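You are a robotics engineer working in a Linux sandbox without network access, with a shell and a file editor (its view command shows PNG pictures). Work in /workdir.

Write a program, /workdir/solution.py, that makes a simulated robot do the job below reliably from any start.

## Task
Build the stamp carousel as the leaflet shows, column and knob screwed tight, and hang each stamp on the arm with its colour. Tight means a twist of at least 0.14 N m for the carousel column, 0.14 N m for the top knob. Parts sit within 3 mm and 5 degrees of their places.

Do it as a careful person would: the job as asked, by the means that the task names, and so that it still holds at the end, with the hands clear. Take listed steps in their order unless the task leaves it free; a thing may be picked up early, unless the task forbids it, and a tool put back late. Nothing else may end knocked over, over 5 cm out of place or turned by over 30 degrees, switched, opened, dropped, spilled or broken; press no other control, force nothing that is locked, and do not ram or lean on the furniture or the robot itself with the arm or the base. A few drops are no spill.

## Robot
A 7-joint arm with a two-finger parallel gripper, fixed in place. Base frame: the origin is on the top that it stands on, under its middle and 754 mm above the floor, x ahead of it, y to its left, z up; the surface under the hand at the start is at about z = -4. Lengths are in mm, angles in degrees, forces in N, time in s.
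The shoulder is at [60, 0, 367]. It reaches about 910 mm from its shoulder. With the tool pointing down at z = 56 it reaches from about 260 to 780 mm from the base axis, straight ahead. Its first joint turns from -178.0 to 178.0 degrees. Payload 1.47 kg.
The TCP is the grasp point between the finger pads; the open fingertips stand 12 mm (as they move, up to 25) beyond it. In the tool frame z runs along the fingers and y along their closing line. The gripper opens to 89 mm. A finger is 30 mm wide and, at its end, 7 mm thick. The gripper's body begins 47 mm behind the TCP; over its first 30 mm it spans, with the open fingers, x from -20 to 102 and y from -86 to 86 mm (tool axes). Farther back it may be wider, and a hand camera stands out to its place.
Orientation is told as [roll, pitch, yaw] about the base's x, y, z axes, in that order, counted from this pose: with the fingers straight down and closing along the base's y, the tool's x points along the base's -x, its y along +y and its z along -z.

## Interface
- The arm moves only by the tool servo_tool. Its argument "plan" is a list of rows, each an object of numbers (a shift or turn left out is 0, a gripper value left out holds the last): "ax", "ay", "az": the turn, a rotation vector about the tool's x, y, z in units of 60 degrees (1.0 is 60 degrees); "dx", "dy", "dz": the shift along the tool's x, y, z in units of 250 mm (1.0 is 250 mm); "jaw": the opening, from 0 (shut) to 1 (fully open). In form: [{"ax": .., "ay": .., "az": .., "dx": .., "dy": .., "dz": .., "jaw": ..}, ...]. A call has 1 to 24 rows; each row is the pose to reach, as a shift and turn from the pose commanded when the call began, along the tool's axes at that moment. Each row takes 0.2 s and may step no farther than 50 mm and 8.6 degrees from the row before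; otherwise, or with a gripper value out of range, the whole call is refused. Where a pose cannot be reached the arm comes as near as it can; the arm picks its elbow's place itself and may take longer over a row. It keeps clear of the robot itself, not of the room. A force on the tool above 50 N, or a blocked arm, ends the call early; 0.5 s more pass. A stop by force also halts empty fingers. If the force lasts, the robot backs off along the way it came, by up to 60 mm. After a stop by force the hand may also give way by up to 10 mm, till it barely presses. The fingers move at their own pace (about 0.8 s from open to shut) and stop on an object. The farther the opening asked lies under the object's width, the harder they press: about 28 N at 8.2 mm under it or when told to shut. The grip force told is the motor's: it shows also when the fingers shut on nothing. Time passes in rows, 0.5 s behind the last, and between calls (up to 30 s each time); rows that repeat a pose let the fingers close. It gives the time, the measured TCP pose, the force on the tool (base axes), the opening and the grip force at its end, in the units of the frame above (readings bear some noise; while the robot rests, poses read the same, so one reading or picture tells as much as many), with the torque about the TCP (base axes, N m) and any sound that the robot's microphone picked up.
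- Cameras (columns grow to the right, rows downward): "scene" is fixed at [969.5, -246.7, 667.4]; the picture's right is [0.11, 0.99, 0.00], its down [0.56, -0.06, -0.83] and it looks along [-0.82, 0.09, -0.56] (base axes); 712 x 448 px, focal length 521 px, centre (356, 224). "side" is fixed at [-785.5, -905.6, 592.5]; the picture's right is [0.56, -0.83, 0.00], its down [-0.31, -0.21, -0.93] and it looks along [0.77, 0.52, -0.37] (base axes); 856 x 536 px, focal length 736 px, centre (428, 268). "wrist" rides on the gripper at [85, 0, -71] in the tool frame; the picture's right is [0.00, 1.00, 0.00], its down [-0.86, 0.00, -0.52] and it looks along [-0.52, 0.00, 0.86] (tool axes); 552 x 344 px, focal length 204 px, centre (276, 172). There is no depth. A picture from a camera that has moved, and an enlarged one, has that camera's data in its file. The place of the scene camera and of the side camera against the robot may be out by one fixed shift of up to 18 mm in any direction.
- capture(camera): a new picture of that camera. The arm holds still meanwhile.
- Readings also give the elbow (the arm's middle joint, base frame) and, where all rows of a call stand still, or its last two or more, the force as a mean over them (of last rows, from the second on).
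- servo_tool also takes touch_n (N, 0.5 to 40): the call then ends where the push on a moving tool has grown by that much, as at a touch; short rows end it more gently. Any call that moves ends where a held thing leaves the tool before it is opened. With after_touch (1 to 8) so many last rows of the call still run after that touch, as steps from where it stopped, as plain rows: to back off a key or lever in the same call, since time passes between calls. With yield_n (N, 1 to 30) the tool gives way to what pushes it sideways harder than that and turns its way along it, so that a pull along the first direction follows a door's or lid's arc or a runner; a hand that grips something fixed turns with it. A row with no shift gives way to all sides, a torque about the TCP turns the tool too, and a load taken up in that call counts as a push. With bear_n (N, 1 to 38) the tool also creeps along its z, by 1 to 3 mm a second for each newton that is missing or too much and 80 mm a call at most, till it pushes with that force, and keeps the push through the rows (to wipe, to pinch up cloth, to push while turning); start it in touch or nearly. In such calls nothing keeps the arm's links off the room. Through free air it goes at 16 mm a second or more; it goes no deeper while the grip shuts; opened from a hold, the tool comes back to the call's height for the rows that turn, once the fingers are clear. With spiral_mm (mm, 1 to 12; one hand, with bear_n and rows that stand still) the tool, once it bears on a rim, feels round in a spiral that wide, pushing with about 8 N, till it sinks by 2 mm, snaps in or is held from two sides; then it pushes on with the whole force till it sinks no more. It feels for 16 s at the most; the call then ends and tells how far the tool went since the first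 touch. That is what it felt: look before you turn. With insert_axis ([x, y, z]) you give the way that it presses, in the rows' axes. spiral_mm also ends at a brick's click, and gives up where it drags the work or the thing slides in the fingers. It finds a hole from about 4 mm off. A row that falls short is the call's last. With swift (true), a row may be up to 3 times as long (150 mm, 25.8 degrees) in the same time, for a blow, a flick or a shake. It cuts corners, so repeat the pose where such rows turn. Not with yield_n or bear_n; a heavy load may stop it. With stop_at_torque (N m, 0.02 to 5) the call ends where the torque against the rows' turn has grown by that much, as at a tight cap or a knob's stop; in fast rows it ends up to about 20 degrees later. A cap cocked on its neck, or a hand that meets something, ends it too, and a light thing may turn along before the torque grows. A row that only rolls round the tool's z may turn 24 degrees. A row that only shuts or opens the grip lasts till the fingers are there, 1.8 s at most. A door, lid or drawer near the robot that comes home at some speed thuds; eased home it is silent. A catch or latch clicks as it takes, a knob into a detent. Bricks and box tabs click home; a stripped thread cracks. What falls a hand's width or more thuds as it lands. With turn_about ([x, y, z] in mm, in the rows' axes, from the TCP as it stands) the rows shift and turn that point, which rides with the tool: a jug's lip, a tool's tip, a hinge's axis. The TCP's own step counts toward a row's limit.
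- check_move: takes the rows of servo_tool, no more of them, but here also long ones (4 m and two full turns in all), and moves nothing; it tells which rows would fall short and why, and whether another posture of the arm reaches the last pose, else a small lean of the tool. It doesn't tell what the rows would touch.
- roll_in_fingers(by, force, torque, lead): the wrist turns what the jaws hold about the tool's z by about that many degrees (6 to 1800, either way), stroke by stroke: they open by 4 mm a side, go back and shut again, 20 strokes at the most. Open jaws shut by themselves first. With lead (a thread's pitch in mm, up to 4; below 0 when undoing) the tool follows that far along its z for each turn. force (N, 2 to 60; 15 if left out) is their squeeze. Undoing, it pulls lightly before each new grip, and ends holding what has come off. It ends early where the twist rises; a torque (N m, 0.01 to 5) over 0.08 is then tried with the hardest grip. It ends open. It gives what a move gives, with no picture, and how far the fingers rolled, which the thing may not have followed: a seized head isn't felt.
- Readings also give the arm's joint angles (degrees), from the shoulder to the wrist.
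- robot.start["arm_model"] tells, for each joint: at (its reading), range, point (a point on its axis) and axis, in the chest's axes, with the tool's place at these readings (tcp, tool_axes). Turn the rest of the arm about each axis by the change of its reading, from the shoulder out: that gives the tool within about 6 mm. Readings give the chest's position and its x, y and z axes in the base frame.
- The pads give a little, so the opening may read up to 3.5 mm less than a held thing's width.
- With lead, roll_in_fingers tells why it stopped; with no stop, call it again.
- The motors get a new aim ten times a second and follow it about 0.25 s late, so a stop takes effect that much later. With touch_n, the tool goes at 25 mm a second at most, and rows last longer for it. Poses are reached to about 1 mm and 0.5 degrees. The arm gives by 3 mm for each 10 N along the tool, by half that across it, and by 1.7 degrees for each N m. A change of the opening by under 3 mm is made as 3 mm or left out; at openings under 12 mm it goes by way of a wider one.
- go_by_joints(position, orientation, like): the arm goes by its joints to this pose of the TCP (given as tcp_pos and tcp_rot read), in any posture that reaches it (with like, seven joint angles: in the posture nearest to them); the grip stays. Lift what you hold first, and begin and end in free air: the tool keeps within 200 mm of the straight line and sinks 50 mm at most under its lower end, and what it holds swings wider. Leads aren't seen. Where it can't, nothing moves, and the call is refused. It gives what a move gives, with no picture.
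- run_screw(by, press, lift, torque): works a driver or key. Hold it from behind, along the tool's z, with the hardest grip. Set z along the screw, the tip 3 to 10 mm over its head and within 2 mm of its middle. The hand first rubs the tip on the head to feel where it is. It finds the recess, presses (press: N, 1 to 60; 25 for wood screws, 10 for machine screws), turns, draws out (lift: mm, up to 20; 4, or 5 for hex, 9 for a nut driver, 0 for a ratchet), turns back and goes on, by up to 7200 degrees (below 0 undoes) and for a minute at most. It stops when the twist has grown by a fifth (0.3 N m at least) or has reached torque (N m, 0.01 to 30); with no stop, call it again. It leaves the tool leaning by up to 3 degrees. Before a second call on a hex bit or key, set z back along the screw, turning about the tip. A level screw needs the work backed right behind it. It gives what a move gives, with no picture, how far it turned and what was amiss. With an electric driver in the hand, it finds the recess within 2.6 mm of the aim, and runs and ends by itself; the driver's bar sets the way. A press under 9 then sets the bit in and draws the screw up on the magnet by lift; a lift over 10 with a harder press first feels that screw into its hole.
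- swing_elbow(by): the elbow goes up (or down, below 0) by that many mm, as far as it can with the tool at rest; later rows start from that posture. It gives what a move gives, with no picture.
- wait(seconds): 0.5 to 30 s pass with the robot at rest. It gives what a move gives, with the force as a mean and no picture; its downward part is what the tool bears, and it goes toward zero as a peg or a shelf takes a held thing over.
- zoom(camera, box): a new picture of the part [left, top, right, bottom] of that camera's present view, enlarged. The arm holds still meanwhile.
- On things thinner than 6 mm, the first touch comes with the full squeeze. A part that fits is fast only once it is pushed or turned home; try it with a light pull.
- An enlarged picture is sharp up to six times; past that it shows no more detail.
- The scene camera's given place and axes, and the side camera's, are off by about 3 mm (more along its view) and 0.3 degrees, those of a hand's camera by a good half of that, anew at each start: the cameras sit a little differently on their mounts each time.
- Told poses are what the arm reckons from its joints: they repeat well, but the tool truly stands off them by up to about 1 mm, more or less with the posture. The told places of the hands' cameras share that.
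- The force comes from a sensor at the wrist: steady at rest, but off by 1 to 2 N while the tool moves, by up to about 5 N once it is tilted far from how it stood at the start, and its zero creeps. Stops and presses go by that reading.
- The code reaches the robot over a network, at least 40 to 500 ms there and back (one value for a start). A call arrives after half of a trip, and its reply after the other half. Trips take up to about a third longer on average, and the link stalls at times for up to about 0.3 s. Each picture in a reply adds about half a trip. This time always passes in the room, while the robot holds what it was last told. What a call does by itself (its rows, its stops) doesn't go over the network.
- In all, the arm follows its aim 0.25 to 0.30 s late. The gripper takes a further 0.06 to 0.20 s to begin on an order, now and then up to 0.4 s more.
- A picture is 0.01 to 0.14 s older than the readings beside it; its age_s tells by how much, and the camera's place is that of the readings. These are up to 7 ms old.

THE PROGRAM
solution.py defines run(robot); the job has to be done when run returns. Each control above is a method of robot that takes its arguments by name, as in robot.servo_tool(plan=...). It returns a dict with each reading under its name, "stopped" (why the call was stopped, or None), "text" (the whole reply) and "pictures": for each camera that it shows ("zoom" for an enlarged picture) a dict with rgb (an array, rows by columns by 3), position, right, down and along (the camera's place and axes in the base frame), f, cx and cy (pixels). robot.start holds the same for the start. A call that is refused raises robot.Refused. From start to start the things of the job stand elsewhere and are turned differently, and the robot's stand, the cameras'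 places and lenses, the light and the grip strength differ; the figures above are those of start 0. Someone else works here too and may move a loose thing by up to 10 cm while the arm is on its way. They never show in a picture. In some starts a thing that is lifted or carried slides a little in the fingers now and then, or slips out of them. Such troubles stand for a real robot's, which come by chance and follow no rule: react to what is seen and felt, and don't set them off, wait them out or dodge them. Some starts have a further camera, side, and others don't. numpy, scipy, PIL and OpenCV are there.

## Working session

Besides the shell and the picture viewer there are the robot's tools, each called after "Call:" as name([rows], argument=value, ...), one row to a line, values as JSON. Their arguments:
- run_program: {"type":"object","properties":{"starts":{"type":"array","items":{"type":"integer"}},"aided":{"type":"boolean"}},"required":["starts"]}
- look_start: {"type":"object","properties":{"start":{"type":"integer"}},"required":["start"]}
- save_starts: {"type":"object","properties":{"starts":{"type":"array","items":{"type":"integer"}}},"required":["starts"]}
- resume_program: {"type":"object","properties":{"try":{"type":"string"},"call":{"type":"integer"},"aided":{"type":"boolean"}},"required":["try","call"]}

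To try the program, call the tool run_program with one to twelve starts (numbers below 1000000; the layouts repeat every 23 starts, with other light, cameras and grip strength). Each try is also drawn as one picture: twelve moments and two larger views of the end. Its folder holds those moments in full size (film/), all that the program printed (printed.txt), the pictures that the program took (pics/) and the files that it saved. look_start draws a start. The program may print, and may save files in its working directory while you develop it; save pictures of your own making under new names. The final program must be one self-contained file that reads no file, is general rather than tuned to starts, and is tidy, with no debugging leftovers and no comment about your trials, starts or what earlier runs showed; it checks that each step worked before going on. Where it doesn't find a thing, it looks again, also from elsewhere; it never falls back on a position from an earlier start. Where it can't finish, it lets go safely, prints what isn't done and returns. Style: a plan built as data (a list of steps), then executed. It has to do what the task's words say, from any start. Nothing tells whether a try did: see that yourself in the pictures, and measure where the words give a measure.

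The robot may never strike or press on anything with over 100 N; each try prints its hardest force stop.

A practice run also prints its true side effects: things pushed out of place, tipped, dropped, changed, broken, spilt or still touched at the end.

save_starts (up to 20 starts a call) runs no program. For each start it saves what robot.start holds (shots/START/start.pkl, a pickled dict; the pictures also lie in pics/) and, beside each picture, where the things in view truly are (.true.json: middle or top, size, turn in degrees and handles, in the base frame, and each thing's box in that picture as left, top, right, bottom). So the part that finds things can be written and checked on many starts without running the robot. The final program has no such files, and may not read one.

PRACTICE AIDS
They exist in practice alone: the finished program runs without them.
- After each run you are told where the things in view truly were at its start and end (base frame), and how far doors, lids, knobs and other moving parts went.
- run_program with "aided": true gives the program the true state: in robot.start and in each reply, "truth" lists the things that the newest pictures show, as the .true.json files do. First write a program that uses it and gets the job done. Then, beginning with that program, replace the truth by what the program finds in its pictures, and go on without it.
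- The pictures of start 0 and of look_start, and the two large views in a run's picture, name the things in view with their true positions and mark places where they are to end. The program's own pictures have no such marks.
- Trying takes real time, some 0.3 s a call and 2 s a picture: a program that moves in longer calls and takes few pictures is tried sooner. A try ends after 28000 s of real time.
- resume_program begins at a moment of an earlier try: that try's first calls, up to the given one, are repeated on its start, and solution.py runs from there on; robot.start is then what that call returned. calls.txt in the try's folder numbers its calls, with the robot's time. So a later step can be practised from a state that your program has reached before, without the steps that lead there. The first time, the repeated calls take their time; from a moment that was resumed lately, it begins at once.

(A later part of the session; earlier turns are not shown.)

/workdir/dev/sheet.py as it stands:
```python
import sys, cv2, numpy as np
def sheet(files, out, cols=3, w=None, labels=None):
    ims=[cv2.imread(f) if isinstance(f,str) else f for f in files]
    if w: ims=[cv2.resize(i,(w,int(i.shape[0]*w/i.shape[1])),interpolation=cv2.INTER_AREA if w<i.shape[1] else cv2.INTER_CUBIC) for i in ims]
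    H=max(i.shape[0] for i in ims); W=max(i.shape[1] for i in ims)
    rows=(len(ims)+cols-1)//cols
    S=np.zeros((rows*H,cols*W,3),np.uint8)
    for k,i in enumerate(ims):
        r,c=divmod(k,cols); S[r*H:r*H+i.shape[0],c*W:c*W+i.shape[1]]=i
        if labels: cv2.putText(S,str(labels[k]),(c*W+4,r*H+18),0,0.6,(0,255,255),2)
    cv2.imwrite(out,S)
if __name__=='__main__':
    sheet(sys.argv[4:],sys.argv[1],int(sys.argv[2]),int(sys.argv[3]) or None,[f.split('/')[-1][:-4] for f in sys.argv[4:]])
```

```bash
cd /workdir; cat src/70_builder.py src/80_plan.py
```

```text
# ---------------------------------------------------------------- the work

SNUG, TIGHT_ENOUGH, TIGHT = 0.07, 0.155, 0.18  # twists in N m
CARRY_PACE = 20.0   # mm a row
TIGHT_ROUTE = 16.0  # the cost from which the hand feels its way
BY_FEEL = {"touch_n": 8}


class Builder:
    """Carries out the steps of the plan. Each one raises Trouble unless it has worked, and may be tried again."""

    def __init__(self, robot):
        self.arm = Arm(robot)
        self.scene = Scene(Camera(self.arm))
        self.planner = Planner(robot.start, self.scene)
        self.load = self.hold = None  # the part in the fingers, and the tool's pose in its frame
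        self.route = self.way_back = Route(joints=self.arm.joints)
        self.way_out = [raised(self.arm.pose, max(0, LOOKOUT_HEIGHT - self.arm.pose[2, 3]))]

    # -- moving

    def try_move(self, path, **options):
        arrived = self.arm.follow(path, **options)
        self.track_load()
        return arrived

    def move(self, path, **options):
        if not self.try_move(path, **options):
            raise Trouble(self.arm.hitch)

    def track_load(self):
        part = self.load
        if part is None:
            return
        before, part.pose = part.pose, self.arm.pose @ inv(self.hold)
        if self.arm.gap < 4:
            self.load, place = None, self.scene.place_of(part.name)
            if norm((np.array([before, part.pose]) - place)[:, :2, 3], axis=1).min() < 12:
                part.mounted, part.pose = True, place
            else:
                self.scene.lose(part)
            raise Trouble(f"the {part.name} slipped out of the fingers")

    def leave(self):
        """Goes up from the work to travelling height, by feel where the arm cannot keep to the way."""
        path, caution = self.way_out, {}
        while path := [pose for pose in path if pose[2, 3] > self.arm.pose[2, 3] - 4]:
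            start = self.arm.aim
            if self.try_move(path, **caution):
                break
            if stop := self.arm.reading["stopped"]:
                self.try_move([start] if caution else [])
                raise Trouble(stop)
            path, caution = path[1:], BY_FEEL
        self.way_out = []
        if self.load is None and self.arm.gap < FULL_GAP - 3:
            self.arm.set_gap(FULL_GAP)

    def change_posture(self, route, stride):
        """Goes by the joints to the first pose of a route, so many degrees at a time; tells whether it got there."""
        start, goal = self.arm.joints, route.poses[0]
        stages = np.linspace(start, route.joints, 2 + int(abs(route.joints - start)[:6].max() / stride))[1:]
        poses = self.planner.chain.forward(stages)[0]
        poses[:, 2, 3] = np.maximum(poses[:, 2, 3], min(goal[2, 3], self.arm.pose[2, 3]))
        for pose, joints in zip([*poses[:-1], goal], stages):
            arrived = self.arm.take_posture(pose, joints)
            self.track_load()
            if self.arm.hitch:
                raise Trouble(self.arm.hitch)
        return arrived

    def travel(self, route):
        """Goes to the first pose of a route, in its posture, or else most of the way along its shortcut."""
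        if np.isinf(route.cost):
            self.planner.chain.daring += 0.15
            raise Trouble("there is no free way within the arm's reach")
        self.route = route
        if route.shortcut:
            self.move(route.shortcut[:-2], pace=CARRY_PACE)
            return
        self.leave()
        if not self.change_posture(route, 60) and not self.change_posture(route, 20):
            self.move(route.poses[:1])
            if np.isinf(self.planner.cost_from(self.arm.joints, route)):
                raise Trouble("the arm cannot take the posture for its route")

    def reach(self, parts, plan_route):
        """Gets over the place of a route that is still free when the hand is there."""
        for _ in range(4):
            self.find(parts)
            self.travel(plan_route())
            if self.scene.review(self.route.poses[3][:3, 3], self.load):
                return
        raise Trouble("things keep changing places")

    def descend(self, part):
        """Goes down the route to the last pose before the work on a part."""
        route = self.route
        way = np.array([*(route.shortcut[-2:] or route.poses[1:2]), route.poses[2]])
        self.hold = route.hold
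        if self.load is None:
            self.open_round(part)
        else:
            self.check_hold(slack=5)
            way = raised(way, max(0, (self.hold - route.hold)[2, 3]))
        if not self.arm.can_follow([*way, *route.poses[3:]]):
            raise Trouble("the arm would fall short on its route")
        self.way_out = [way[-1], *route.poses[1::-1]]
        caution = BY_FEEL if route.cost > TIGHT_ROUTE else {}
        self.move(way, pace=CARRY_PACE if route.shortcut or caution else 45, **caution)

    def rise(self):
        """Goes straight up from the end of the work, to where that can be seen."""
        self.way_out = list(self.route.poses[-2:])
        self.move([raised(self.arm.aim, 65)], pace=20)

    # -- looking

    def confirm(self, part):
        """Tells whether a part that showed only faintly stays in place when seen from another side."""
        if part.quality < SURE:
            P('CONFIRM', part.name, '%.2f' % part.quality)  #DEV
            part.quality = SURE
            for lookout in self.planner.lookouts_over(part.middle):
                if norm((lookout.poses[0] @ self.scene.camera.mount)[:3, 3] - part.seen_from) > 120:
                    self.travel(lookout)
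                    if self.scene.in_view(part):
                        part.quality = SURE * self.scene.stays(part, CONFIRMED)
                        P('CONFIRMED', part.quality)  #DEV
                        if part.quality:
                            break
        return part.quality > 0

    def find(self, parts):
        """Looks for those of the parts that are missing, from one lookout after another."""
        lookouts = self.planner.lookouts(parts)
        while not all(part.quality for part in parts) or not all(map(self.confirm, parts)):
            route, thorough = next(lookouts, (None, None))
            if route is None:
                raise NotFound("not found: " + ", ".join(part.name for part in parts if not part.quality))
            if np.isfinite(route.cost):
                self.travel(route)
                self.scene.glance(thorough)
        for part in parts:
            self.scene.settle(part)

    def check_hold(self, slack=0):
        """Takes over how the load sits in the fingers if that is more than slack off; tells whether it showed."""
        part = self.load
        self.track_load()
        if not part.shape.by_handle(self.hold):
            return False
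        frame = part.pose @ pose_at(part.shape.handle * UP, (bearing(self.hold[:3, 1]) + 90) * UP)
        sighting = self.scene.sight(part, KNOB_IN_FINGERS if part.shape is KNOB else IN_FINGERS, frame)
        if sighting.quality < SURE and part.shape is not KNOB:
            slid = self.scene.sight(part, SLID_IN_FINGERS, frame)
            sighting = slid if slid.beats(sighting) else sighting
        if sighting.quality > 0.4 and apart(sighting.pose, part.pose)[0] > slack:
            self.hold = inv(sighting.pose) @ sighting.view.tool
            self.track_load()
        return sighting.quality > 0.4

    def check_mounted(self, parts, gauges):
        """Sees by the gauges where the carousel stands, and that those parts that can be seen are on it."""
        scene, exposed = self.scene, []
        for lookout in [None, *self.planner.lookouts_over(scene.foot.middle)[::-1]]:
            if lookout:
                self.travel(lookout)
            gauges = [gauge for gauge in gauges if not scene.measure_carousel(scene.parts[gauge])]
            parts = [part for part in parts if gauges or not scene.measure(part)]
            exposed = [part for part in parts if part in exposed or scene.in_view(part, 0.35)]
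            if not parts and not gauges:
                break
        if gauges or exposed:
            scene.lose(scene.foot if gauges else exposed[0])
            raise Trouble(f"the {gauges[0] if gauges else exposed[0].name} does not show in its place")

    # -- handling

    def open_round(self, part):
        self.arm.set_gap(part.shape.width_in(self.hold) + OPENING)

    def shut_on(self, part):
        self.arm.set_gap(0)
        gap = self.arm.gap
        if not -2.3 < gap - part.shape.width_in(self.hold) < 3.5:
            self.open_round(part)
            raise Trouble(f"the fingers shut to {gap} mm, which is not the width of the {part.name}")

    def grip(self, part):
        """Goes down the route and takes a part, with a look at it before each move."""
        self.descend(part)
        if self.scene.measure(part):
            near, grip = self.route.work_at(part.pose @ self.hold)[:2]
            if apart(near, self.arm.aim)[1] > 20:
                raise Trouble(f"the {part.name} lies otherwise than it seemed")
            self.way_out[0] = near
            if not self.try_move([near, grip], pace=5, touch_n=6) and apart(self.arm.pose, grip)[0] > 3:
                raise Trouble(self.arm.hitch)
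            if self.scene.measure(part) and norm(carry(part.pose @ self.hold - grip, 20 * UP)[:2]) < 6:
                self.shut_on(part)
                self.load, self.way_back = part, replace(self.route, cost=99)
                return
        if not part.mounted:
            part.quality = 0
        raise Trouble(f"the {part.name} is not where it was")

    def bring(self, part):
        """Fetches a part to the carousel; gives the tool's poses that take it the rest of the way."""
        def to_place():
            route = self.planner.to_carry(part, self.hold, self.arm.aim, self.arm.joints) if fetch else Route()
            if route.shortcut and self.arm.can_follow([*route.shortcut, *route.poses[2:]]):
                return route
            return cheapest(self.planner.to_deliver(part, self.hold))

        fetch = self.load is not part
        if fetch:
            self.put_aside()
            self.find([self.scene.foot, part])
            self.turn_wheel("large wheel", self.planner.turn_to_free(part))
            self.reach([self.scene.foot, part], lambda: self.planner.to_take(part))
            self.grip(part)
            lift = self.route.work_at(self.arm.aim)[2:]
            self.way_out = [*lift, *self.route.poses[-2:]]
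            self.move(lift, pace=10)
        if not cheap(self.planner.to_deliver(part, self.hold)):
            self.put_aside()
            raise Trouble(f"the {part.name} cannot go to its place as it was held")
        self.reach([self.scene.foot], to_place)
        self.descend(part)
        if not self.check_hold():
            raise Trouble(f"the {part.name} does not show in the fingers")
        if apart(self.hold, self.route.hold)[1] > 8:
            raise Trouble(f"the {part.name} has turned in the fingers")
        if not self.scene.confirm_carousel():
            raise Trouble("the carousel is not where it was")
        way = self.scene.place_of(part.name) @ way_in(part.name) @ self.hold
        self.move(way[:1], pace=10)
        self.way_out[0] = way[0]
        return way

    def bear_on(self, lowest):
        """Lowers the load until it bears lightly on something; gives the upward force from before."""
        self.arm.rest()
        hanging = self.arm.force[2]
        while self.arm.aim[2, 3] > lowest[2, 3] and not self.try_move([lowest], pace=1, touch_n=3):
            self.try_move([raised(self.arm.aim, -1.8)])
            if self.arm.force[2] > hanging + 2:
                return hanging
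        raise Trouble(f"the {self.load.name} met nothing")

    def let_go(self, rest=None):
        """Leaves the load where it is: at that pose on the desk, or else in its place on the carousel."""
        part, self.load = self.load, None
        self.open_round(part)
        part.mounted = rest is None
        part.pose = self.scene.place_of(part.name) if part.mounted else rest
        self.rise()

    def put_aside(self):
        """Sets the load, if there is one, down on the desk."""
        part = self.load
        if part is None:
            return
        self.reach([], lambda: cheapest([self.planner.to_set_down(part, self.hold), self.way_back]))
        self.descend(part)
        rest = self.route.poses[3] @ inv(self.hold)
        self.check_hold()
        if self.try_move(way_down(raised(rest, -10) @ self.hold), pace=2, touch_n=3):
            raise Trouble(f"the {part.name} does not meet the desk")
        self.let_go(rest)

    def shift_stamp(self, part, place):
        """Takes a hanging stamp by its head and moves it to a place close by; its wheel follows."""
        self.travel(self.planner.to_shift(part))
        self.grip(part)
        self.try_move([shifted(self.arm.aim, (place - part.pose)[:3, 3] * (1, 1, 0))], pace=1, touch_n=4)
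        self.let_go()

    # -- turning

    def turn_wheel(self, name, angle):
        """Pushes a wheel round, anticlockwise, with the open fingers astride one of its forks."""
        if not angle:
            return
        wheel = self.scene.parts[name]
        self.reach([self.scene.foot], lambda: self.planner.to_push_round(wheel, angle))
        planned = self.scene.place_of(name)
        self.descend(wheel)
        if not self.scene.measure_carousel(wheel):
            raise Trouble(f"the {name} does not show in its place")
        self.try_move(self.scene.place_of(name) @ inv(planned) @ self.route.poses[2:-2], pace=4, turn_pace=3, touch_n=6)
        self.rise()
        self.check_mounted([], [name])
        P('TURNED', name, angle, yaw_of(inv(planned) @ self.scene.place_of(name)))  #DEV

    def swing_back(self, part, start):
        self.open_round(part)
        self.arm.roll(30 - (yaw_of(inv(start) @ self.arm.aim) + 30) % 360)
        self.move([start], pace=5)

    def run_down(self, part, start):
        """Turns a part along its thread until it is snug; gives the start of a stroke, centred by feel."""
        for _ in range(int(THREAD_LENGTH[part.name] / THREAD_PITCH * 360 / STROKE) + 4):
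            idle = self.arm.force
            self.shut_on(part)
            free = self.arm.roll(STROKE, 8, THREAD_PITCH, stop_at_torque=SNUG)
            start = shifted(start, (self.arm.force - idle) * GIVE * (0.7, 0.7, 0))
            self.swing_back(part, start)
            if not free:
                return start
        raise Trouble(f"the {part.name} turns without getting snug")

    def wrench(self, part, start):
        """Twists a snug part while bearing down on it, so that the foot stays put.

        Single readings swing widely, so it gives the twist that three of them have reached.
        """
        self.arm.rest()
        idle_force, idle_twist, twists = self.arm.force, self.arm.twist, [0, 0]
        if part.shape is COLUMN:
            if self.try_move([raised(start, -14)], pace=0.7, touch_n=3):
                raise Trouble("the palm does not meet the column")
            self.arm.bear(idle_force + 10 * UP)
        self.shut_on(part)
        gripped = self.arm.pose
        for press in np.linspace(15, 30, 10):
            if (self.arm.force - idle_force)[2] < press - 4 and apart(gripped, self.arm.pose)[0] < 2.5:
                self.arm.bear(idle_force + press * UP)
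            self.arm.roll(3 + 50 * np.clip(TIGHT - max(twists[-2:]), 0, TIGHT), 3)
            twists.append(self.arm.twist - idle_twist)
            loose = len(twists) > 4 and max(twists) < SNUG
            if loose or sorted(twists)[-3] >= TIGHT:
                break
        P('TWIST', np.round(twists, 2))  #DEV
        self.try_move([shifted(self.arm.aim, (self.arm.pose - self.arm.aim)[:3, 3])])
        self.swing_back(part, start)
        return sorted(twists)[-3]

    # -- the steps

    def survey(self):
        self.leave()
        if not self.scene.camera.calibrate():
            self.travel(self.planner.lookout(bearing(self.arm.pose[:3, 3]) - 20, 430, 0))
            raise Trouble("the fingers do not show in the hand camera")
        self.find(list(self.scene.parts.values()))
        self.scene.note_board()
        self.scene.note_bounds()
        self.planner.note_spots()

    def start_thread(self, name):
        part = self.scene.parts[name]
        if not part.mounted:
            on_stud = self.bring(part)[1]
            hanging, axis = self.bear_on(raised(on_stud, -5)), self.scene.place_of(name)
            pressed = raised(on_stud, (self.arm.aim - on_stud)[2, 3])
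            self.try_move(axis @ spin(np.linspace(0, -FIRST_TURN, 16)) @ inv(axis) @ pressed)
            seated = raised(self.arm.aim, (self.arm.pose - self.arm.aim)[2, 3])
            self.try_move([raised(seated, 3.5)])
            self.arm.rest()
            pull = hanging - self.arm.force[2]
            self.try_move([seated])
            P('PULL', pull, 'height', (part.pose - self.scene.place_of(name))[2, 3])  #DEV
            if pull < 2:
                raise Trouble(f"the thread of the {name} has not caught")
            self.let_go()
        self.check_mounted([part], [])

    def tighten(self, name):
        part = self.scene.parts[name]
        self.reach([self.scene.foot], lambda: self.planner.to_turn(part))
        self.descend(part)
        if not self.scene.measure(part):
            raise Trouble(f"the {name} does not show in its place")
        start = self.route.poses[3].copy()
        start[:2, 3] = carry(part.pose, part.shape.height * UP)[:2]
        self.move(way_down(start), pace=5, touch_n=8)
        twist = self.wrench(part, self.run_down(part, start))
        self.move([raised(self.arm.aim, 95 if part.shape is COLUMN else 65)], pace=20)
        self.check_mounted([], [name if part.shape is COLUMN else "small wheel"])
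        if twist < TIGHT_ENOUGH:
            raise Trouble(f"the {name} takes a twist of only {twist:.2f} N m")

    def slide_on(self, name):
        part = self.scene.parts[name]
        if not part.mounted:
            over, seat = self.bring(part)
            self.try_move([raised(over, -24)], pace=1.2, touch_n=4)
            for _ in range(4):
                if self.arm.hitch:
                    self.arm.feel_down()
                self.try_move([raised(self.arm.aim, (seat - self.arm.aim)[2, 3])], pace=4, touch_n=6)
                if self.arm.pose[2, 3] < seat[2, 3] + 3:
                    break
            if self.arm.pose[2, 3] > seat[2, 3] + 25:
                raise Trouble(f"the {name} sticks on the column")
            self.let_go()
        self.check_mounted([part], [])
        self.check_mounted([], [name if part.shape.seat else "column"])

    def hang(self, name):
        part, wheel = self.scene.parts[name], FORKS[name][0]
        if not part.mounted:
            if self.load is None:
                self.find([self.scene.foot, part])
                self.turn_wheel(wheel, self.planner.turn_to_hang(part))
            inside = self.bring(part)[1]
            self.move([inside], pace=3, touch_n=4)
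            self.way_out.insert(0, inside)
            tips = carry(self.hold, grid((-15, 15), [0], [fingertip(part.shape.width)]))
            seat = raised(self.scene.place_of(name), max(0, STAMP_HANGS_AT + 1 - tips[:, 2].min()))
            if not self.try_move([seat @ self.hold], pace=1.5, touch_n=3):
                self.move([raised(self.arm.aim, 1)])
            self.let_go()
        self.check_mounted([part], [wheel])
        place = self.scene.place_of(name)
        P('HUNG', name, (inv(place) @ part.pose)[:3, 3], np.round(list(self.scene.yaws.values()), 1))  #DEV
        if norm((part.pose - place)[:2, 3]) > 2.5:
            self.shift_stamp(part, place)
            raise Trouble(f"the {name} was off its seat")

    def inspect(self):
        """Sees that all stamps still hang and that the wheels' arms lie over each other, and mends that."""
        scene, stamps = self.scene, [self.scene.parts[name] for name in FORKS]
        for stamp in stamps:
            if not stamp.mounted:
                self.hang(stamp.name)
        self.find([scene.foot])
        self.travel(self.planner.lookouts_over(scene.foot.middle)[0])
        self.check_mounted(stamps, list(ARM_COLOURS))
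        lag = wrapped(scene.yaws["large wheel"] - scene.yaws["small wheel"])
        P('LAG', lag)  #DEV
        if abs(lag) > 3:
            self.turn_wheel("small wheel", np.clip(lag, -90, 90))
            raise Trouble("the wheels were out of line")

    def withdraw(self):
        self.put_aside()
        self.leave()


# ---------------------------------------------------------------- the plan

TRIES, SEARCHES = 9, 2


@dataclass(frozen=True)
class Step:
    text: str
    action: object
    arguments: tuple = ()


def build_plan():
    """The leaflet's steps in its order, with a look round before and after."""
    plan = [Step("find the parts", Builder.survey)]
    for name in ORDER:
        if name in THREAD_LENGTH:
            actions = {"screw on": Builder.start_thread, "tighten": Builder.tighten}
        else:
            actions = {"hang": Builder.hang} if name in FORKS else {"slide on": Builder.slide_on}
        plan += [Step(f"{verb} the {name}", action, (name,)) for verb, action in actions.items()]
    return plan + [Step("inspect the carousel", Builder.inspect), Step("take the hand away", Builder.withdraw)]


def attempt(builder, step):
    """Tries a step until it has worked, now and then with a new grip; gives the last trouble if it never has."""
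    builder.planner.start_afresh()
    searches = 0
    for tried in range(TRIES):
        P('STEP', step.text.replace(' the ', ' '))  #DEV
        try:
            if tried % 3 == 0:
                builder.put_aside()
            step.action(builder, *step.arguments)
            return None
        except (Trouble, builder.arm.robot.Refused, ValueError, IndexError) as error:
            trouble = error
            P(__import__("traceback").format_exc()) if not isinstance(error, Trouble) else 0  #DEV
            P('TROUBLE', trouble); print(step.text, '-', str(trouble)[:70])  #DEV
        builder.planner.shunned.append(builder.route.joints)
        searches += isinstance(trouble, NotFound)
        if searches == SEARCHES:
            break
    return trouble


def run(robot):
    builder, plan = Builder(robot), build_plan()
    for done, step in enumerate(plan):
        if _skip(builder, done): continue  #DEV
        trouble = attempt(builder, step)
        if trouble:
            print(f"Stopped: {trouble}.")
            print("Not done:", "; ".join(step.text for step in plan[done:-1] or [step]))
            attempt(builder, plan[-1])
            return
```

```bash
cd /workdir; cat dev/hooks.py; cat dev/show.py; head -60 runs/042_start221/log.txt | cut -c1-160; ls runs/042_start221 runs/042_start221/pics | head -40
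```

```text
import time as _t, pickle as _pk
_L=open('log.txt','w'); _T0=_t.time(); _S={}
np.set_printoptions(precision=2,suppress=True,linewidth=200)
def P(*a): print('%4.0f'%(_t.time()-_T0),*a,file=_L,flush=True)
def _nm(sh): return {LARGE_STAMP:'Lstamp',SMALL_STAMP:'Sstamp'}.get(sh) or next((k for k,v in SHAPES.items() if v is sh),'fingers')
def _ps(p): return '%s tilt %.1f yaw %.1f'%(p[:3,3].round(1),tilt_of(p),yaw_of(p))
def _wrap(cls,name,after=None,before=None):
    f=cls.__dict__[name]; st=isinstance(f,staticmethod); f=getattr(cls,name)
    def g(*a,**k):
        if before: before(*a,**k)
        r=f(*a,**k)
        if after: after(r,*a,**k)
        return r
    setattr(cls,name,staticmethod(g) if st else g)
_N=[0]; _FITS=[]; _ERR=[]
class _Rob:
    def __init__(s,r): s._r=r; s.start=_ST['start'] if _ST else r.start; s.Refused=r.Refused
    def __getattr__(s,n):
        f=getattr(s._r,n)
        def g(**k):
            _N[0]+=1
            try: r=f(**k)
            except s._r.Refused as e: _N[0]-=1; P('  #%d'%_N[0],n,'REFUSED',str(e)[:150],{a:np.round(b).tolist() for a,b in k.items() if a not in('plan','camera')}); raise
            if r.get('pictures') and 'truth' in r: _S['truth']=r['truth']
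            if n=='check_move':
                if 'fall short' in r['text']: P('  #%d'%_N[0],'check',r['text'][:300].replace('\n',' '))
            elif 'tcp_pos' in r:
                P('  #%d'%_N[0],n[:5],'t',r['time'],r['tcp_pos'],'F',r.get('mean force',r['force']),'Tz',r['ft_torque'][2],'gap',r['finger_gap'],np.round(r['joint angles']).astype(int).tolist(),
                  {a:b for a,b in k.items() if a in('touch_n','stop_at_torque','bear_n')} or '',('STOP '+r['stopped'][:140]) if r['stopped'] else '',{a:r[a] for a in r if not a.startswith('stopped') and a not in('stopped','text','time','tcp_pos','tcp_rot','force','ft_torque','finger_gap','gripper_force','joint angles','elbow','chest position','chest axes','pictures','truth','mean force') and 'allow' not in a} or '')
            return r
        return g
def _tr(shape,r):
    T=[t for t in _S.get('truth',()) if 'centre' in t and {'Lstamp':'stamp','Sstamp':'stamp'}.get(_nm(shape),_nm(shape)) in t['name']]
    if not T: return ''
    m=carry(r.pose,shape.middle); t=min(T,key=lambda t:norm(t['centre']-m))
    _S['tr']='E %s tt %s'%((m-t['centre']).round(1),t.get('tilt'))+(' ty %s'%t['yaw'] if shape.seat else '')
    return _S['tr']
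def _fit(r,v,shape,pose,play,others=(),frame=None):
    P('    fit #%d'%_N[0],_nm(shape),'q %.2f'%r.quality,_ps(r.pose),_tr(shape,r))
    _FITS.append((_N[0],_nm(shape),v.tool,inv(v.tool)@v.camera,_S['arm'].gap,pose,play,[(o.name,o.pose) for o in others],frame,r.pose,r.quality,_S.get('tag')))
_wrap(View,'fit',lambda *a,**k:None if _S.get('loc') else _fit(*a,**k))
_wrap(View,'locate',lambda *a,**k:(_S.pop('loc'),_fit(*a,**k)),lambda *a,**k:_S.__setitem__('loc',1))
_wrap(Arm,'servo',lambda r,a,*x,**k:_ERR.append((_N[0],a.aim,a.pose,a.force)))
_wrap(Arm,'take_posture',lambda r,a,g,j:_ERR.append((-_N[0],g,a.pose,a.force)))
_wrap(Arm,'__init__',lambda r,a,rob:_S.__setitem__('arm',a))
_wrap(Scene,'examine',before=lambda s,tr,spot,r:P('   examine',_nm(tr[0][0]),spot.round(),r))
_wrap(Scene,'enter',lambda r,s,v,sh,sg,o:P('   ENTER',r,[p.name for p in s.parts.values() if p.quality==sg.quality]))
_run=run
def run(robot):
    try: _run(_Rob(robot))
    except Exception:
        import traceback; P(traceback.format_exc()); raise
    finally: _pk.dump(_ERR,open('err.pkl','wb')); _pk.dump(_FITS,open('fits.pkl','wb')); P('END cpu',_t.process_time())
def _route(r,pl,part,*a):
    if not a: P('  route',part.name,'cost %.1f'%r.cost,*(('lean %.0f'%np.degrees(np.arcsin(-r.hold[2,0])),r.joints.round()) if r.cost<99 else ()))
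_wrap(Planner,'to_take',_route); _wrap(Planner,'to_set_down',lambda r,pl,part,h:(P('SETDOWN'),_route(r,pl,part))); _wrap(Planner,'to_turn',_route)
_wrap(Builder,'check_hold',lambda r,b,slack=0:None if b.hold is _S['h'] and slack else P('HOLD',slack or '',b.load.name,carry(inv(b.hold),b.load.shape.handle*UP)-carry(inv(_S['h']),b.load.shape.handle*UP),'turn',turn_of(inv(b.hold)@_S['h']),'q %.2f'%_FITS[-1][10],_S.get('tr','')),lambda b,slack=0:_S.__setitem__('h',b.hold))
_wrap(Camera,'calibrate',lambda r,c:P('CAL',r,(c.mount-c.told_mount)[:3,3]))

import os as _os
_ST=_pk.load(open('/workdir/runs/'+_RESUME,'rb')) if _RESUME else None
def _skip(b,k):
    sc=b.scene; c=sc.camera
    if k>=_UNTIL: return True
    if _ST and k<_ST['k']: return True
    if _ST and k==_ST['k']:
        for n,(po,q,m) in _ST['parts'].items(): p=sc.parts[n]; p.pose,p.quality,p.mounted=po,q,m
        sc.yaws,sc.board,c.mount,sc.bounds,b.planner.spots,b.way_out,b.arm.aim,b.arm.reading,sc.board_pose=_ST['rest']; _N[0]=_ST['n']
    _pk.dump(dict(k=k,n=_N[0],start=b.arm.robot.start,parts={n:(p.pose,p.quality,p.mounted) for n,p in sc.parts.items()},
       rest=(sc.yaws,sc.board,c.mount,sc.bounds,b.planner.spots,b.way_out,b.arm.aim,{a:v for a,v in b.arm.reading.items() if a!='pictures'},sc.board_pose)),open('s%d.pkl'%k,'wb'))
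    P('STATE',k,'call',_N[0])
_wrap(Planner,'to_carry',lambda r,pl,part,*a:P('  carry cost %.1f'%r.cost,*(('h %.0f'%(r.shortcut[0][2,3]-r.hold[2,3]),) if r.shortcut else ())))
_wrap(Planner,'to_push_round',lambda r,pl,part,a:_route(r,pl,part))
"""show.py run N[:k] ... : overlay the fits made on picture N"""
from v import *
from util import load
def views(run):
    for f in pickle.load(open(run+'/fits.pkl','rb')): yield f
SH={'Lstamp':LARGE_STAMP,'Sstamp':SMALL_STAMP,'fingers':OpenFingers(),**SHAPES}
def pic_of(run,n):
    calls=[int(l.split()[0]) for l in open(run+'/calls.txt') if 'zoom' in l or 'capture' in l]
    files=sorted((f for f in glob.glob(run+'/pics/*.png') if '/000_' not in f),key=lambda f:int(f.split('/')[-1].split('_')[0]))
    return files[calls.index(n)]
def view_of(run,f):
    pic=load(pic_of(run,f[0])); return View(pic,f[2],f[3],finger_boxes(f[4]) if f[1]!='fingers' else ())
def others_of(f): return [Part(n,SHAPES[n],p) for n,p in f[7]]
if __name__=='__main__':
    ims=[];lab=[]
    for a in sys.argv[1:]:
        if 'start' in a: run='/workdir/runs/'+a; F=list(views(run)); continue
        n,_,k=a.partition(':'); c=[f for f in F if f[0]==int(n)]
        if not c: ims.append(cv2.imread(pic_of(run,int(n)))); lab.append(n); continue
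        f=c[int(k)] if k else max(c,key=lambda f:f[10])
        v=view_of(run,f); v.image=255*(v.image/255)**.75
        ims.append(cv2.resize(draw(v,SH[f[1]],f[9],None,others_of(f),up=2),None,fx=.5,fy=.5,interpolation=cv2.INTER_AREA)); lab.append(f'{n} {f[1]} {f[10]:.2f}')
    sheet(ims,'/workdir/dev/a.png',min(3,len(ims)),None,lab)
   0 STATE 0 call 0
   0 STEP find parts
   1   #1 servo t 1.6 [267.9, -280.0, 439.8] F [0.4, 0.1, -0.1] Tz 0.01 gap 88.8 [-58, -25, 4, 123, 2, 82, 125]   
   2     fit #2 fingers q 0.96 [ 269.3 -282.7  441.7] tilt 179.9 yaw -106.0 
   2 CAL True [1.03 2.87 1.44]
   3   #3 go_by t 4.9 [-51.1, -415.2, 440.2] F [0.0, 0.6, 0.7] Tz 0.01 gap 88.8 [-102, -32, -2, 139, -2, 43, 2]   
   4    examine Lstamp [ 233. -480.   -4.] 32
   5     fit #5 Lstamp q 0.49 [ 226.3 -481.    -7. ] tilt 0.2 yaw 0.0 
   6     fit #5 Sstamp q 0.86 [ 225.7 -480.8   -5.9] tilt 0.1 yaw 0.0 
   6    ENTER True ['orange stamp']
   6    examine Lstamp [  64. -270.   -4.] 32
   6     fit #6 Lstamp q 0.86 [  59.7 -275.9   -8.5] tilt 0.1 yaw 0.0 
   6     fit #6 Sstamp q 0.44 [  58.5 -277.3   -6.1] tilt 0.1 yaw 0.0 
   7    ENTER True ['blue stamp']
   7    examine Lstamp [ 259. -435.   -4.] 32
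   7     fit #7 Lstamp q 0.44 [ 244.2 -437.    -5.9] tilt 0.1 yaw 0.0 
   8     fit #7 Sstamp q 0.87 [ 244.  -437.1   -5.5] tilt 0.1 yaw 0.0 
   8    ENTER True ['purple stamp']
   8    examine Lstamp [ 192. -442.   -4.] 32
   8     fit #8 Lstamp q 0.93 [ 181.7 -439.6   -8.9] tilt 0.3 yaw 0.0 
   8     fit #8 Sstamp q 0.62 [ 178.6 -439.6   -4.6] tilt 0.2 yaw 0.0 
   8    ENTER True ['red stamp']
   8    examine Lstamp [ 319. -360.   -4.] 32
   9     fit #9 Lstamp q 0.95 [ 296.2 -362.3   -3.9] tilt 0.1 yaw -0.0 
   9     fit #9 Sstamp q 0.81 [ 296.1 -362.2   -3.9] tilt 0.0 yaw -0.0 
   9    examine Lstamp [ 169. -236.   -4.] 32
  10     fit #10 Lstamp q 0.97 [ 183.3 -223.1   -3.9] tilt 0.1 yaw 0.0 
  10     fit #10 Sstamp q 0.66 [ 184.7 -221.7   -6.3] tilt 0.1 yaw 0.0 
  10    ENTER True ['green stamp']
  10    examine Lstamp [ 285. -483.   -4.] 32
  11     fit #11 Lstamp q 0.49 [ 307.9 -484.9   -6.2] tilt 0.3 yaw -0.0 
  11     fit #11 Sstamp q 0.92 [ 304.2 -484.7   -2. ] tilt 0.1 yaw -0.0 
  12    ENTER True ['white stamp']
  12    examine large wheel [-356. -165.   -4.] 11
  14     fit #12 large wheel q 0.12 [-365.9 -161.9   -3.5] tilt 0.0 yaw 53.3 
  17     fit #12 small wheel q 0.09 [-352.1 -175.2   -3. ] tilt 0.0 yaw 77.4 
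  17    examine large wheel [ 213. -128.   -4.] 11
  20     fit #13 large wheel q 0.10 [ 210.5 -138.6   -3.8] tilt 0.0 yaw 84.3 
  22     fit #13 small wheel q 0.08 [ 206.7 -133.7   -3.3] tilt 0.1 yaw 72.2 
  22    examine large wheel [ 205. -100.   -4.] 11
  26     fit #14 large wheel q 0.09 [ 208.3 -102.4   -3.2] tilt 0.0 yaw 26.5 
  29     fit #14 small wheel q 0.14 [197.  -97.7  -4.9] tilt 0.0 yaw 40.8 
  32   #15 go_by t 12.8 [206.8, -404.0, 439.6] F [-0.3, -0.2, -0.3] Tz 0.03 gap 88.8 [-70, -32, 0, 139, 0, 42, 0]   
  33    examine foot [ 443. -502.   -4.] 30
  33     fit #17 foot q 0.14 [ 467.1 -495.8   -4.7] tilt 0.0 yaw 0.0 
  33    examine foot [   8. -112.   -4.] 30
  34     fit #18 foot q 0.13 [  -8.1 -116.4   -4.4] tilt 0.0 yaw -0.0 
  35    examine Lstamp [ 301. -360.   -4.] 32
  35     fit #19 Lstamp q 0.88 [ 296.6 -361.5   -6.8] tilt 0.2 yaw 0.0 
  36     fit #19 Sstamp q 0.54 [ 296.1 -361.7   -6.1] tilt 0.0 yaw 0.0 
  36    ENTER True ['yellow stamp']
  36    examine Lstamp [ 188. -333.   -4.] 32
  37     fit #20 Lstamp q 0.54 [ 191.2 -340.    -7.7] tilt 0.1 yaw 0.0 
  37     fit #20 Sstamp q 0.86 [ 191.5 -339.9   -7.4] tilt 0.1 yaw 0.0 
  37    ENTER True ['blue stamp', 'teal stamp']
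  37    examine large wheel [ 300. -263.   -4.] 11
  41     fit #21 large wheel q 0.36 [ 301.9 -256.9   -3.5] tilt 0.1 yaw -0.3 
  44     fit #21 small wheel q 0.94 [ 302.1 -256.7   -4.3] tilt 0.1 yaw -0.1 
  44 UNDERSIDE [[0.1599999964237213, 0.17000000178813934, 0.23999999463558197], [0.25, -0.41999998688697815, -0.8500000238418579], [-0.4699999988079071, -0.75, 
  44    ENTER True ['small wheel']
runs/042_start221:
calls.txt
err.pkl
film
film.png
fits.pkl
log.txt
pics
printed.txt
s0.pkl
solution.py

runs/042_start221/pics:
000_scene.json
000_scene.png
000_side.json
000_side.png
000_wrist.json
000_wrist.png
002_zoom.json
002_zoom.png
004_wrist.json
004_wrist.png
005_zoom.json
005_zoom.png
007_zoom.json
007_zoom.png
008_zoom.json
008_zoom.png
009_zoom.json
009_zoom.png
010_zoom.json
010_zoom.png
011_zoom.json
011_zoom.png
012_zoom.json
012_zoom.png
013_zoom.json
013_zoom.png
014_zoom.json
```

```bash
cd /workdir; grep -E "foot|go_by" runs/042_start221/log.txt | sed -E 's/  */ /g; s/F \[.*//; s/tilt.*//' | head -70; cat dev/v.py; cat dev/p6.py
```

```text
 3 #3 go_by t 4.9 [-51.1, -415.2, 440.2] 
 32 #15 go_by t 12.8 [206.8, -404.0, 439.6] 
 33 examine foot [ 443. -502. -4.] 30
 33 fit #17 foot q 0.14 [ 467.1 -495.8 -4.7] 
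 33 examine foot [ 8. -112. -4.] 30
 34 fit #18 foot q 0.13 [ -8.1 -116.4 -4.4] 
 82 #28 go_by t 23.9 [411.8, -246.0, 439.5] 
 137 examine foot [ 503. -196. -4.] 30
 139 fit #33 foot q 0.15 [ 517.1 -220.7 -4.9] 
 139 examine foot [ 458. -481. -4.] 30
 140 fit #34 foot q 0.17 [ 469.6 -475.5 -6.2] 
 146 #36 go_by t 38.5 [489.8, 0.4, 439.7] 
 146 examine foot [ 500. -212. -4.] 30
 147 fit #38 foot q 0.14 [ 516.5 -219.5 -4.1] 
 149 #39 go_by t 41.0 [412.4, 246.9, 439.5] 
 156 #49 go_by t 44.5 [206.7, 404.3, 439.6] 
 160 #53 go_by t 47.1 [80.2, 529.5, 439.8] 
 162 #55 go_by t 49.5 [378.1, 424.3, 439.9] 
 163 #57 go_by t 51.2 [563.1, 164.2, 439.9] 
 163 examine foot [662. 174. -4.] 30
 164 fit #59 foot q 0.07 [635.6 158.1 -4. ] 
 165 #60 go_by t 53.7 [567.4, -153.3, 439.6] 
 165 examine foot [ 515. -197. -4.] 30
 166 fit #62 foot q 0.23 [ 487.9 -210.2 -3.2] 
 166 examine foot [ 455. -482. -4.] 30
 167 fit #63 foot q 0.14 [ 466. -508.3 -5. ] 
 168 #64 go_by t 56.4 [387.3, -416.5, 440.2] 
 168 examine foot [ 455. -494. -4.] 30
 169 fit #66 foot q 0.18 [ 465. -488.8 -7.9] 
 170 #67 go_by t 58.1 [87.0, -527.8, 440.0] 
 170 examine foot [ 447. -508. -4.] 30
 171 fit #69 foot q 0.12 [ 475.8 -508.1 -3.9] 
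 172 #70 go_by t 59.9 [-221.0, -447.3, 440.0] 
 172 examine foot [-244. -270. -4.] 30
 173 fit #72 foot q 0.16 [-228.3 -273.7 -4.1] 
 174 #73 go_by t 62.2 [-184.0, -291.2, 440.1] 
 176 #75 go_by t 64.6 [52.5, -379.8, 439.9] 
 176 examine foot [ 484. -209. -4.] 30
 176 fit #77 foot q 0.13 [ 508.4 -223.6 -5.1] 
 176 examine foot [ 439. -509. -4.] 30
 177 fit #78 foot q 0.13 [ 467.1 -497. -5.5] 
 178 #79 go_by t 66.6 [294.0, -298.9, 440.3] 
 178 examine foot [ 486. -235. -4.] 30
 179 fit #81 foot q 0.16 [ 517.1 -217.5 -7.7] 
 180 #82 go_by t 68.5 [429.3, -84.7, 439.8] 
 180 examine foot [ 497. -207. -4.] 30
 181 fit #84 foot q 0.16 [ 517.5 -213.8 -4.5] 
 181 examine foot [ 452. -477. -4.] 30
 181 fit #85 foot q 0.17 [ 463.2 -508.4 -6.5] 
 181 examine foot [ 467. -132. -4.] 30
 182 fit #86 foot q 0.08 [ 472.2 -153. -3.6] 
 183 #87 go_by t 71.5 [402.4, 166.2, 440.0] 
 184 examine foot [ 481. -286. -4.] 30
 184 fit #89 foot q 0.18 [ 495.7 -288.4 -3.9] 
 185 #90 go_by t 73.4 [220.8, 344.1, 439.7] 
 186 #92 go_by t 75.8 [-30.7, 369.3, 439.7] 
 187 TROUBLE not found: foot
 189 #95 go_by t 78.7 [304.9, 309.8, 439.4] 
 189 #96 go_by t 80.4 [467.4, -5.1, 439.4] 
 191 #97 go_by t 82.9 [313.8, -334.1, 439.9] 
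 192 #98 go_by t 84.7 [-51.5, -414.6, 439.7] 
 193 #100 go_by t 87.0 [207.1, -403.7, 440.1] 
 193 examine foot [ 444. -502. -4.] 30
 194 fit #102 foot q 0.15 [ 467.3 -495.4 -5. ] 
 194 examine foot [ -6. -112. -4.] 30
 194 fit #103 foot q 0.12 [ -7.3 -116.2 -4.2] 
 194 examine foot [249. -97. -4.] 30
 195 fit #104 foot q 0.22 [ 271. -104.3 0.2] 
 196 #105 go_by t 89.1 [412.0, -246.1, 439.7] 
 196 examine foot [ 489. -226. -4.] 30
import sys,glob,pickle,time
sys.path.insert(0,'/workdir/dev')
from sheet import sheet
import numpy as np
def P(*a): pass
np.set_printoptions(precision=2,suppress=True,linewidth=170)
exec(compile(''.join(open(f).read() for f in sorted(glob.glob('/workdir/src/*.py'))),'sol','exec'))
RUNS={int(f.split('start')[1].split('/')[0]):f for f in sorted(glob.glob('/workdir/runs/011_start*/views.pkl'))}
def data(i):
    out,tr,st=pickle.load(open(RUNS[i],'rb'))
    class R: start=st
    mount=inv(Arm(R).pose)@camera_pose(st['pictures']['wrist'])
    return out,tr,st,mount
def shape_of(t):
    n=t['name']
    if 'stamp' in n: return LARGE_STAMP if t['size'][0]>30 else SMALL_STAMP
    for k in SHAPES:
        if k in n: return SHAPES[k]
def pose_of(t):
    return pose_at(t['centre'][:2]+[t['foot_top_z'][0]],t['yaw']*UP)
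def draw(view,shape,pose,s=None,others=(),up=1,crop=None):
    im=cv2.resize(view.image.astype(np.uint8)[:,:,::-1],None,fx=up,fy=up,interpolation=cv2.INTER_CUBIC).copy()
    _,px,n,sh=view.edges(shape,pose,others,2)
    for p in px: cv2.circle(im,tuple(((p+.5)*up-.5).round().astype(int).tolist()),0 if up<2 else 1,(0,0,255),-1)
    if s is not None and s.pixels is not None:
        for p in s.pixels: cv2.circle(im,tuple(((p+.5)*up-.5).round().astype(int).tolist()),0 if up<2 else 1,(0,255,0),-1)
    if crop and len(px):
        lo=np.maximum((px.min(0)-crop)*up,0).astype(int); hi=((px.max(0)+crop)*up).astype(int); im=im[lo[1]:hi[1],lo[0]:hi[0]]
    return im
from p1 import *
def restore(run,k):
    S=pickle.load(open(f'/workdir/runs/{run}/s{k}.pkl','rb')); sc=Scene(None)
    for n,(po,q,m) in S['parts'].items(): p=sc.parts[n]; p.pose,p.quality,p.mounted=po,q,m
    pl=Planner(S['start'],sc); sc.yaws,sc.board,_,sc.bounds,pl.spots=S['rest'][:5]
    sc.board_pose=S['rest'][8] if len(S['rest'])>8 else None
    return sc,pl
if __name__=='__main__':
    sc,pl=restore('027_start39',11); p=sc.parts['knob']
    oa=Chain.advance
    def adv(s,g,j):
        o,c=oa(s,g,j); k=c.argmin(); print(len(g),np.isfinite(c).sum(),g[k,:3,3],j[k].round(),o[k].round(),c[k].round(1)); return o,c
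    Chain.advance=adv
    print(pl.to_turn(p).cost)
```

View /workdir/runs/042_start221/pics/000_scene.png

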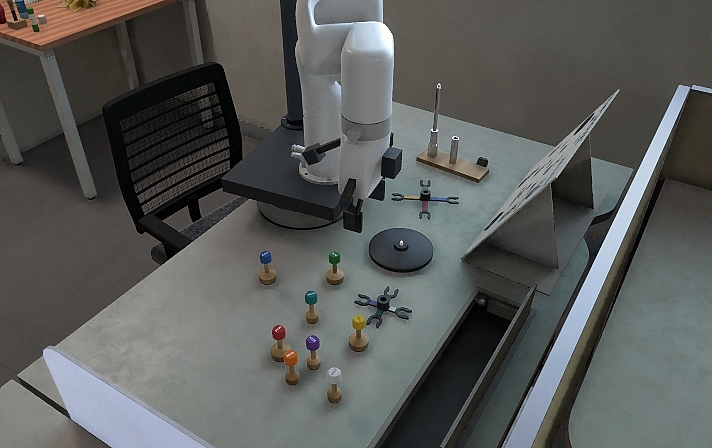

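```bash
cd /workdir/dev; grep -n capture ../runs/042_start221/calls.txt | head -8; grep -E "ENTER|knob" ../runs/042_start221/log.txt | sed -E 's/  */ /g' | sed -n 9,40p; python show.py 042_start221 16 29 37 40 61 104
```

```text
4:4 5.0 s capture
16:16 12.8 s capture
29:29 23.9 s capture
37:37 38.5 s capture
40:40 41.1 s capture
50:50 44.5 s capture
54:54 47.2 s capture
56:56 49.6 s capture
 44 ENTER True ['small wheel']
 72 examine knob [ 300. -222. -4.] 14
 73 fit #26 knob q 0.48 [ 301.7 -215.7 -3.5] tilt 0.1 yaw -0.0 
 74 fit #26 knob q 0.68 [ 301.8 -216.7 0.7] tilt 21.9 yaw -108.9 
 75 fit #26 knob q 0.46 [ 301.8 -213.7 2.8] tilt 35.4 yaw -101.0 
 77 fit #26 knob q 0.42 [ 309.7 -218.1 9.1] tilt 90.1 yaw -170.0 
 77 fit #26 knob q 0.58 [ 301. -217.4 16.9] tilt 178.9 yaw -28.3 
 77 ENTER False []
 77 examine knob [ 340. -258. -4.] 14
 78 fit #27 knob q 0.41 [ 346.2 -260.7 -5.2] tilt 0.0 yaw 0.0 
 78 fit #27 knob q 0.38 [ 342.7 -257.4 0.4] tilt 20.8 yaw -109.9 
 79 fit #27 knob q 0.46 [ 343.8 -266.9 3.3] tilt 35.7 yaw 124.4 
 81 fit #27 knob q 0.38 [ 342.5 -269.7 9.6] tilt 90.9 yaw 94.0 
 81 fit #27 knob q 0.38 [ 344.3 -262.7 16.7] tilt 180.0 yaw 16.4 
 122 examine knob [ 468. -154. -4.] 20
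 125 fit #31 knob q 0.37 [ 469.2 -151. -5.4] tilt 0.0 yaw 0.0 
 127 fit #31 knob q 0.33 [ 470.7 -153.1 -0.1] tilt 16.0 yaw -65.3 
 129 fit #31 knob q 0.48 [ 460.1 -152.6 3.8] tilt 33.9 yaw -19.0 
 131 fit #31 knob q 0.48 [ 457.8 -152.4 9.4] tilt 90.5 yaw -8.1 
 131 fit #31 knob q 0.42 [ 461.7 -157.4 17.4] tilt 179.7 yaw 11.8 
 131 examine knob [280. -86. -4.] 20
 133 fit #32 knob q 0.46 [273.7 -83.3 -6.6] tilt 0.0 yaw 0.0 
 134 fit #32 knob q 0.70 [270.2 -79.7 0.8] tilt 24.1 yaw -48.6 
 136 fit #32 knob q 0.53 [271.9 -86.8 3.3] tilt 34.2 yaw 9.9 
 137 fit #32 knob q 0.43 [268.9 -80.7 9. ] tilt 89.7 yaw -32.3 
 137 fit #32 knob q 0.35 [276.1 -83.8 17.6] tilt 179.8 yaw 152.9 
 137 ENTER True ['knob']
 145 ENTER True ['large wheel']
 156 ENTER True ['spacer']
 159 ENTER True ['column']
```

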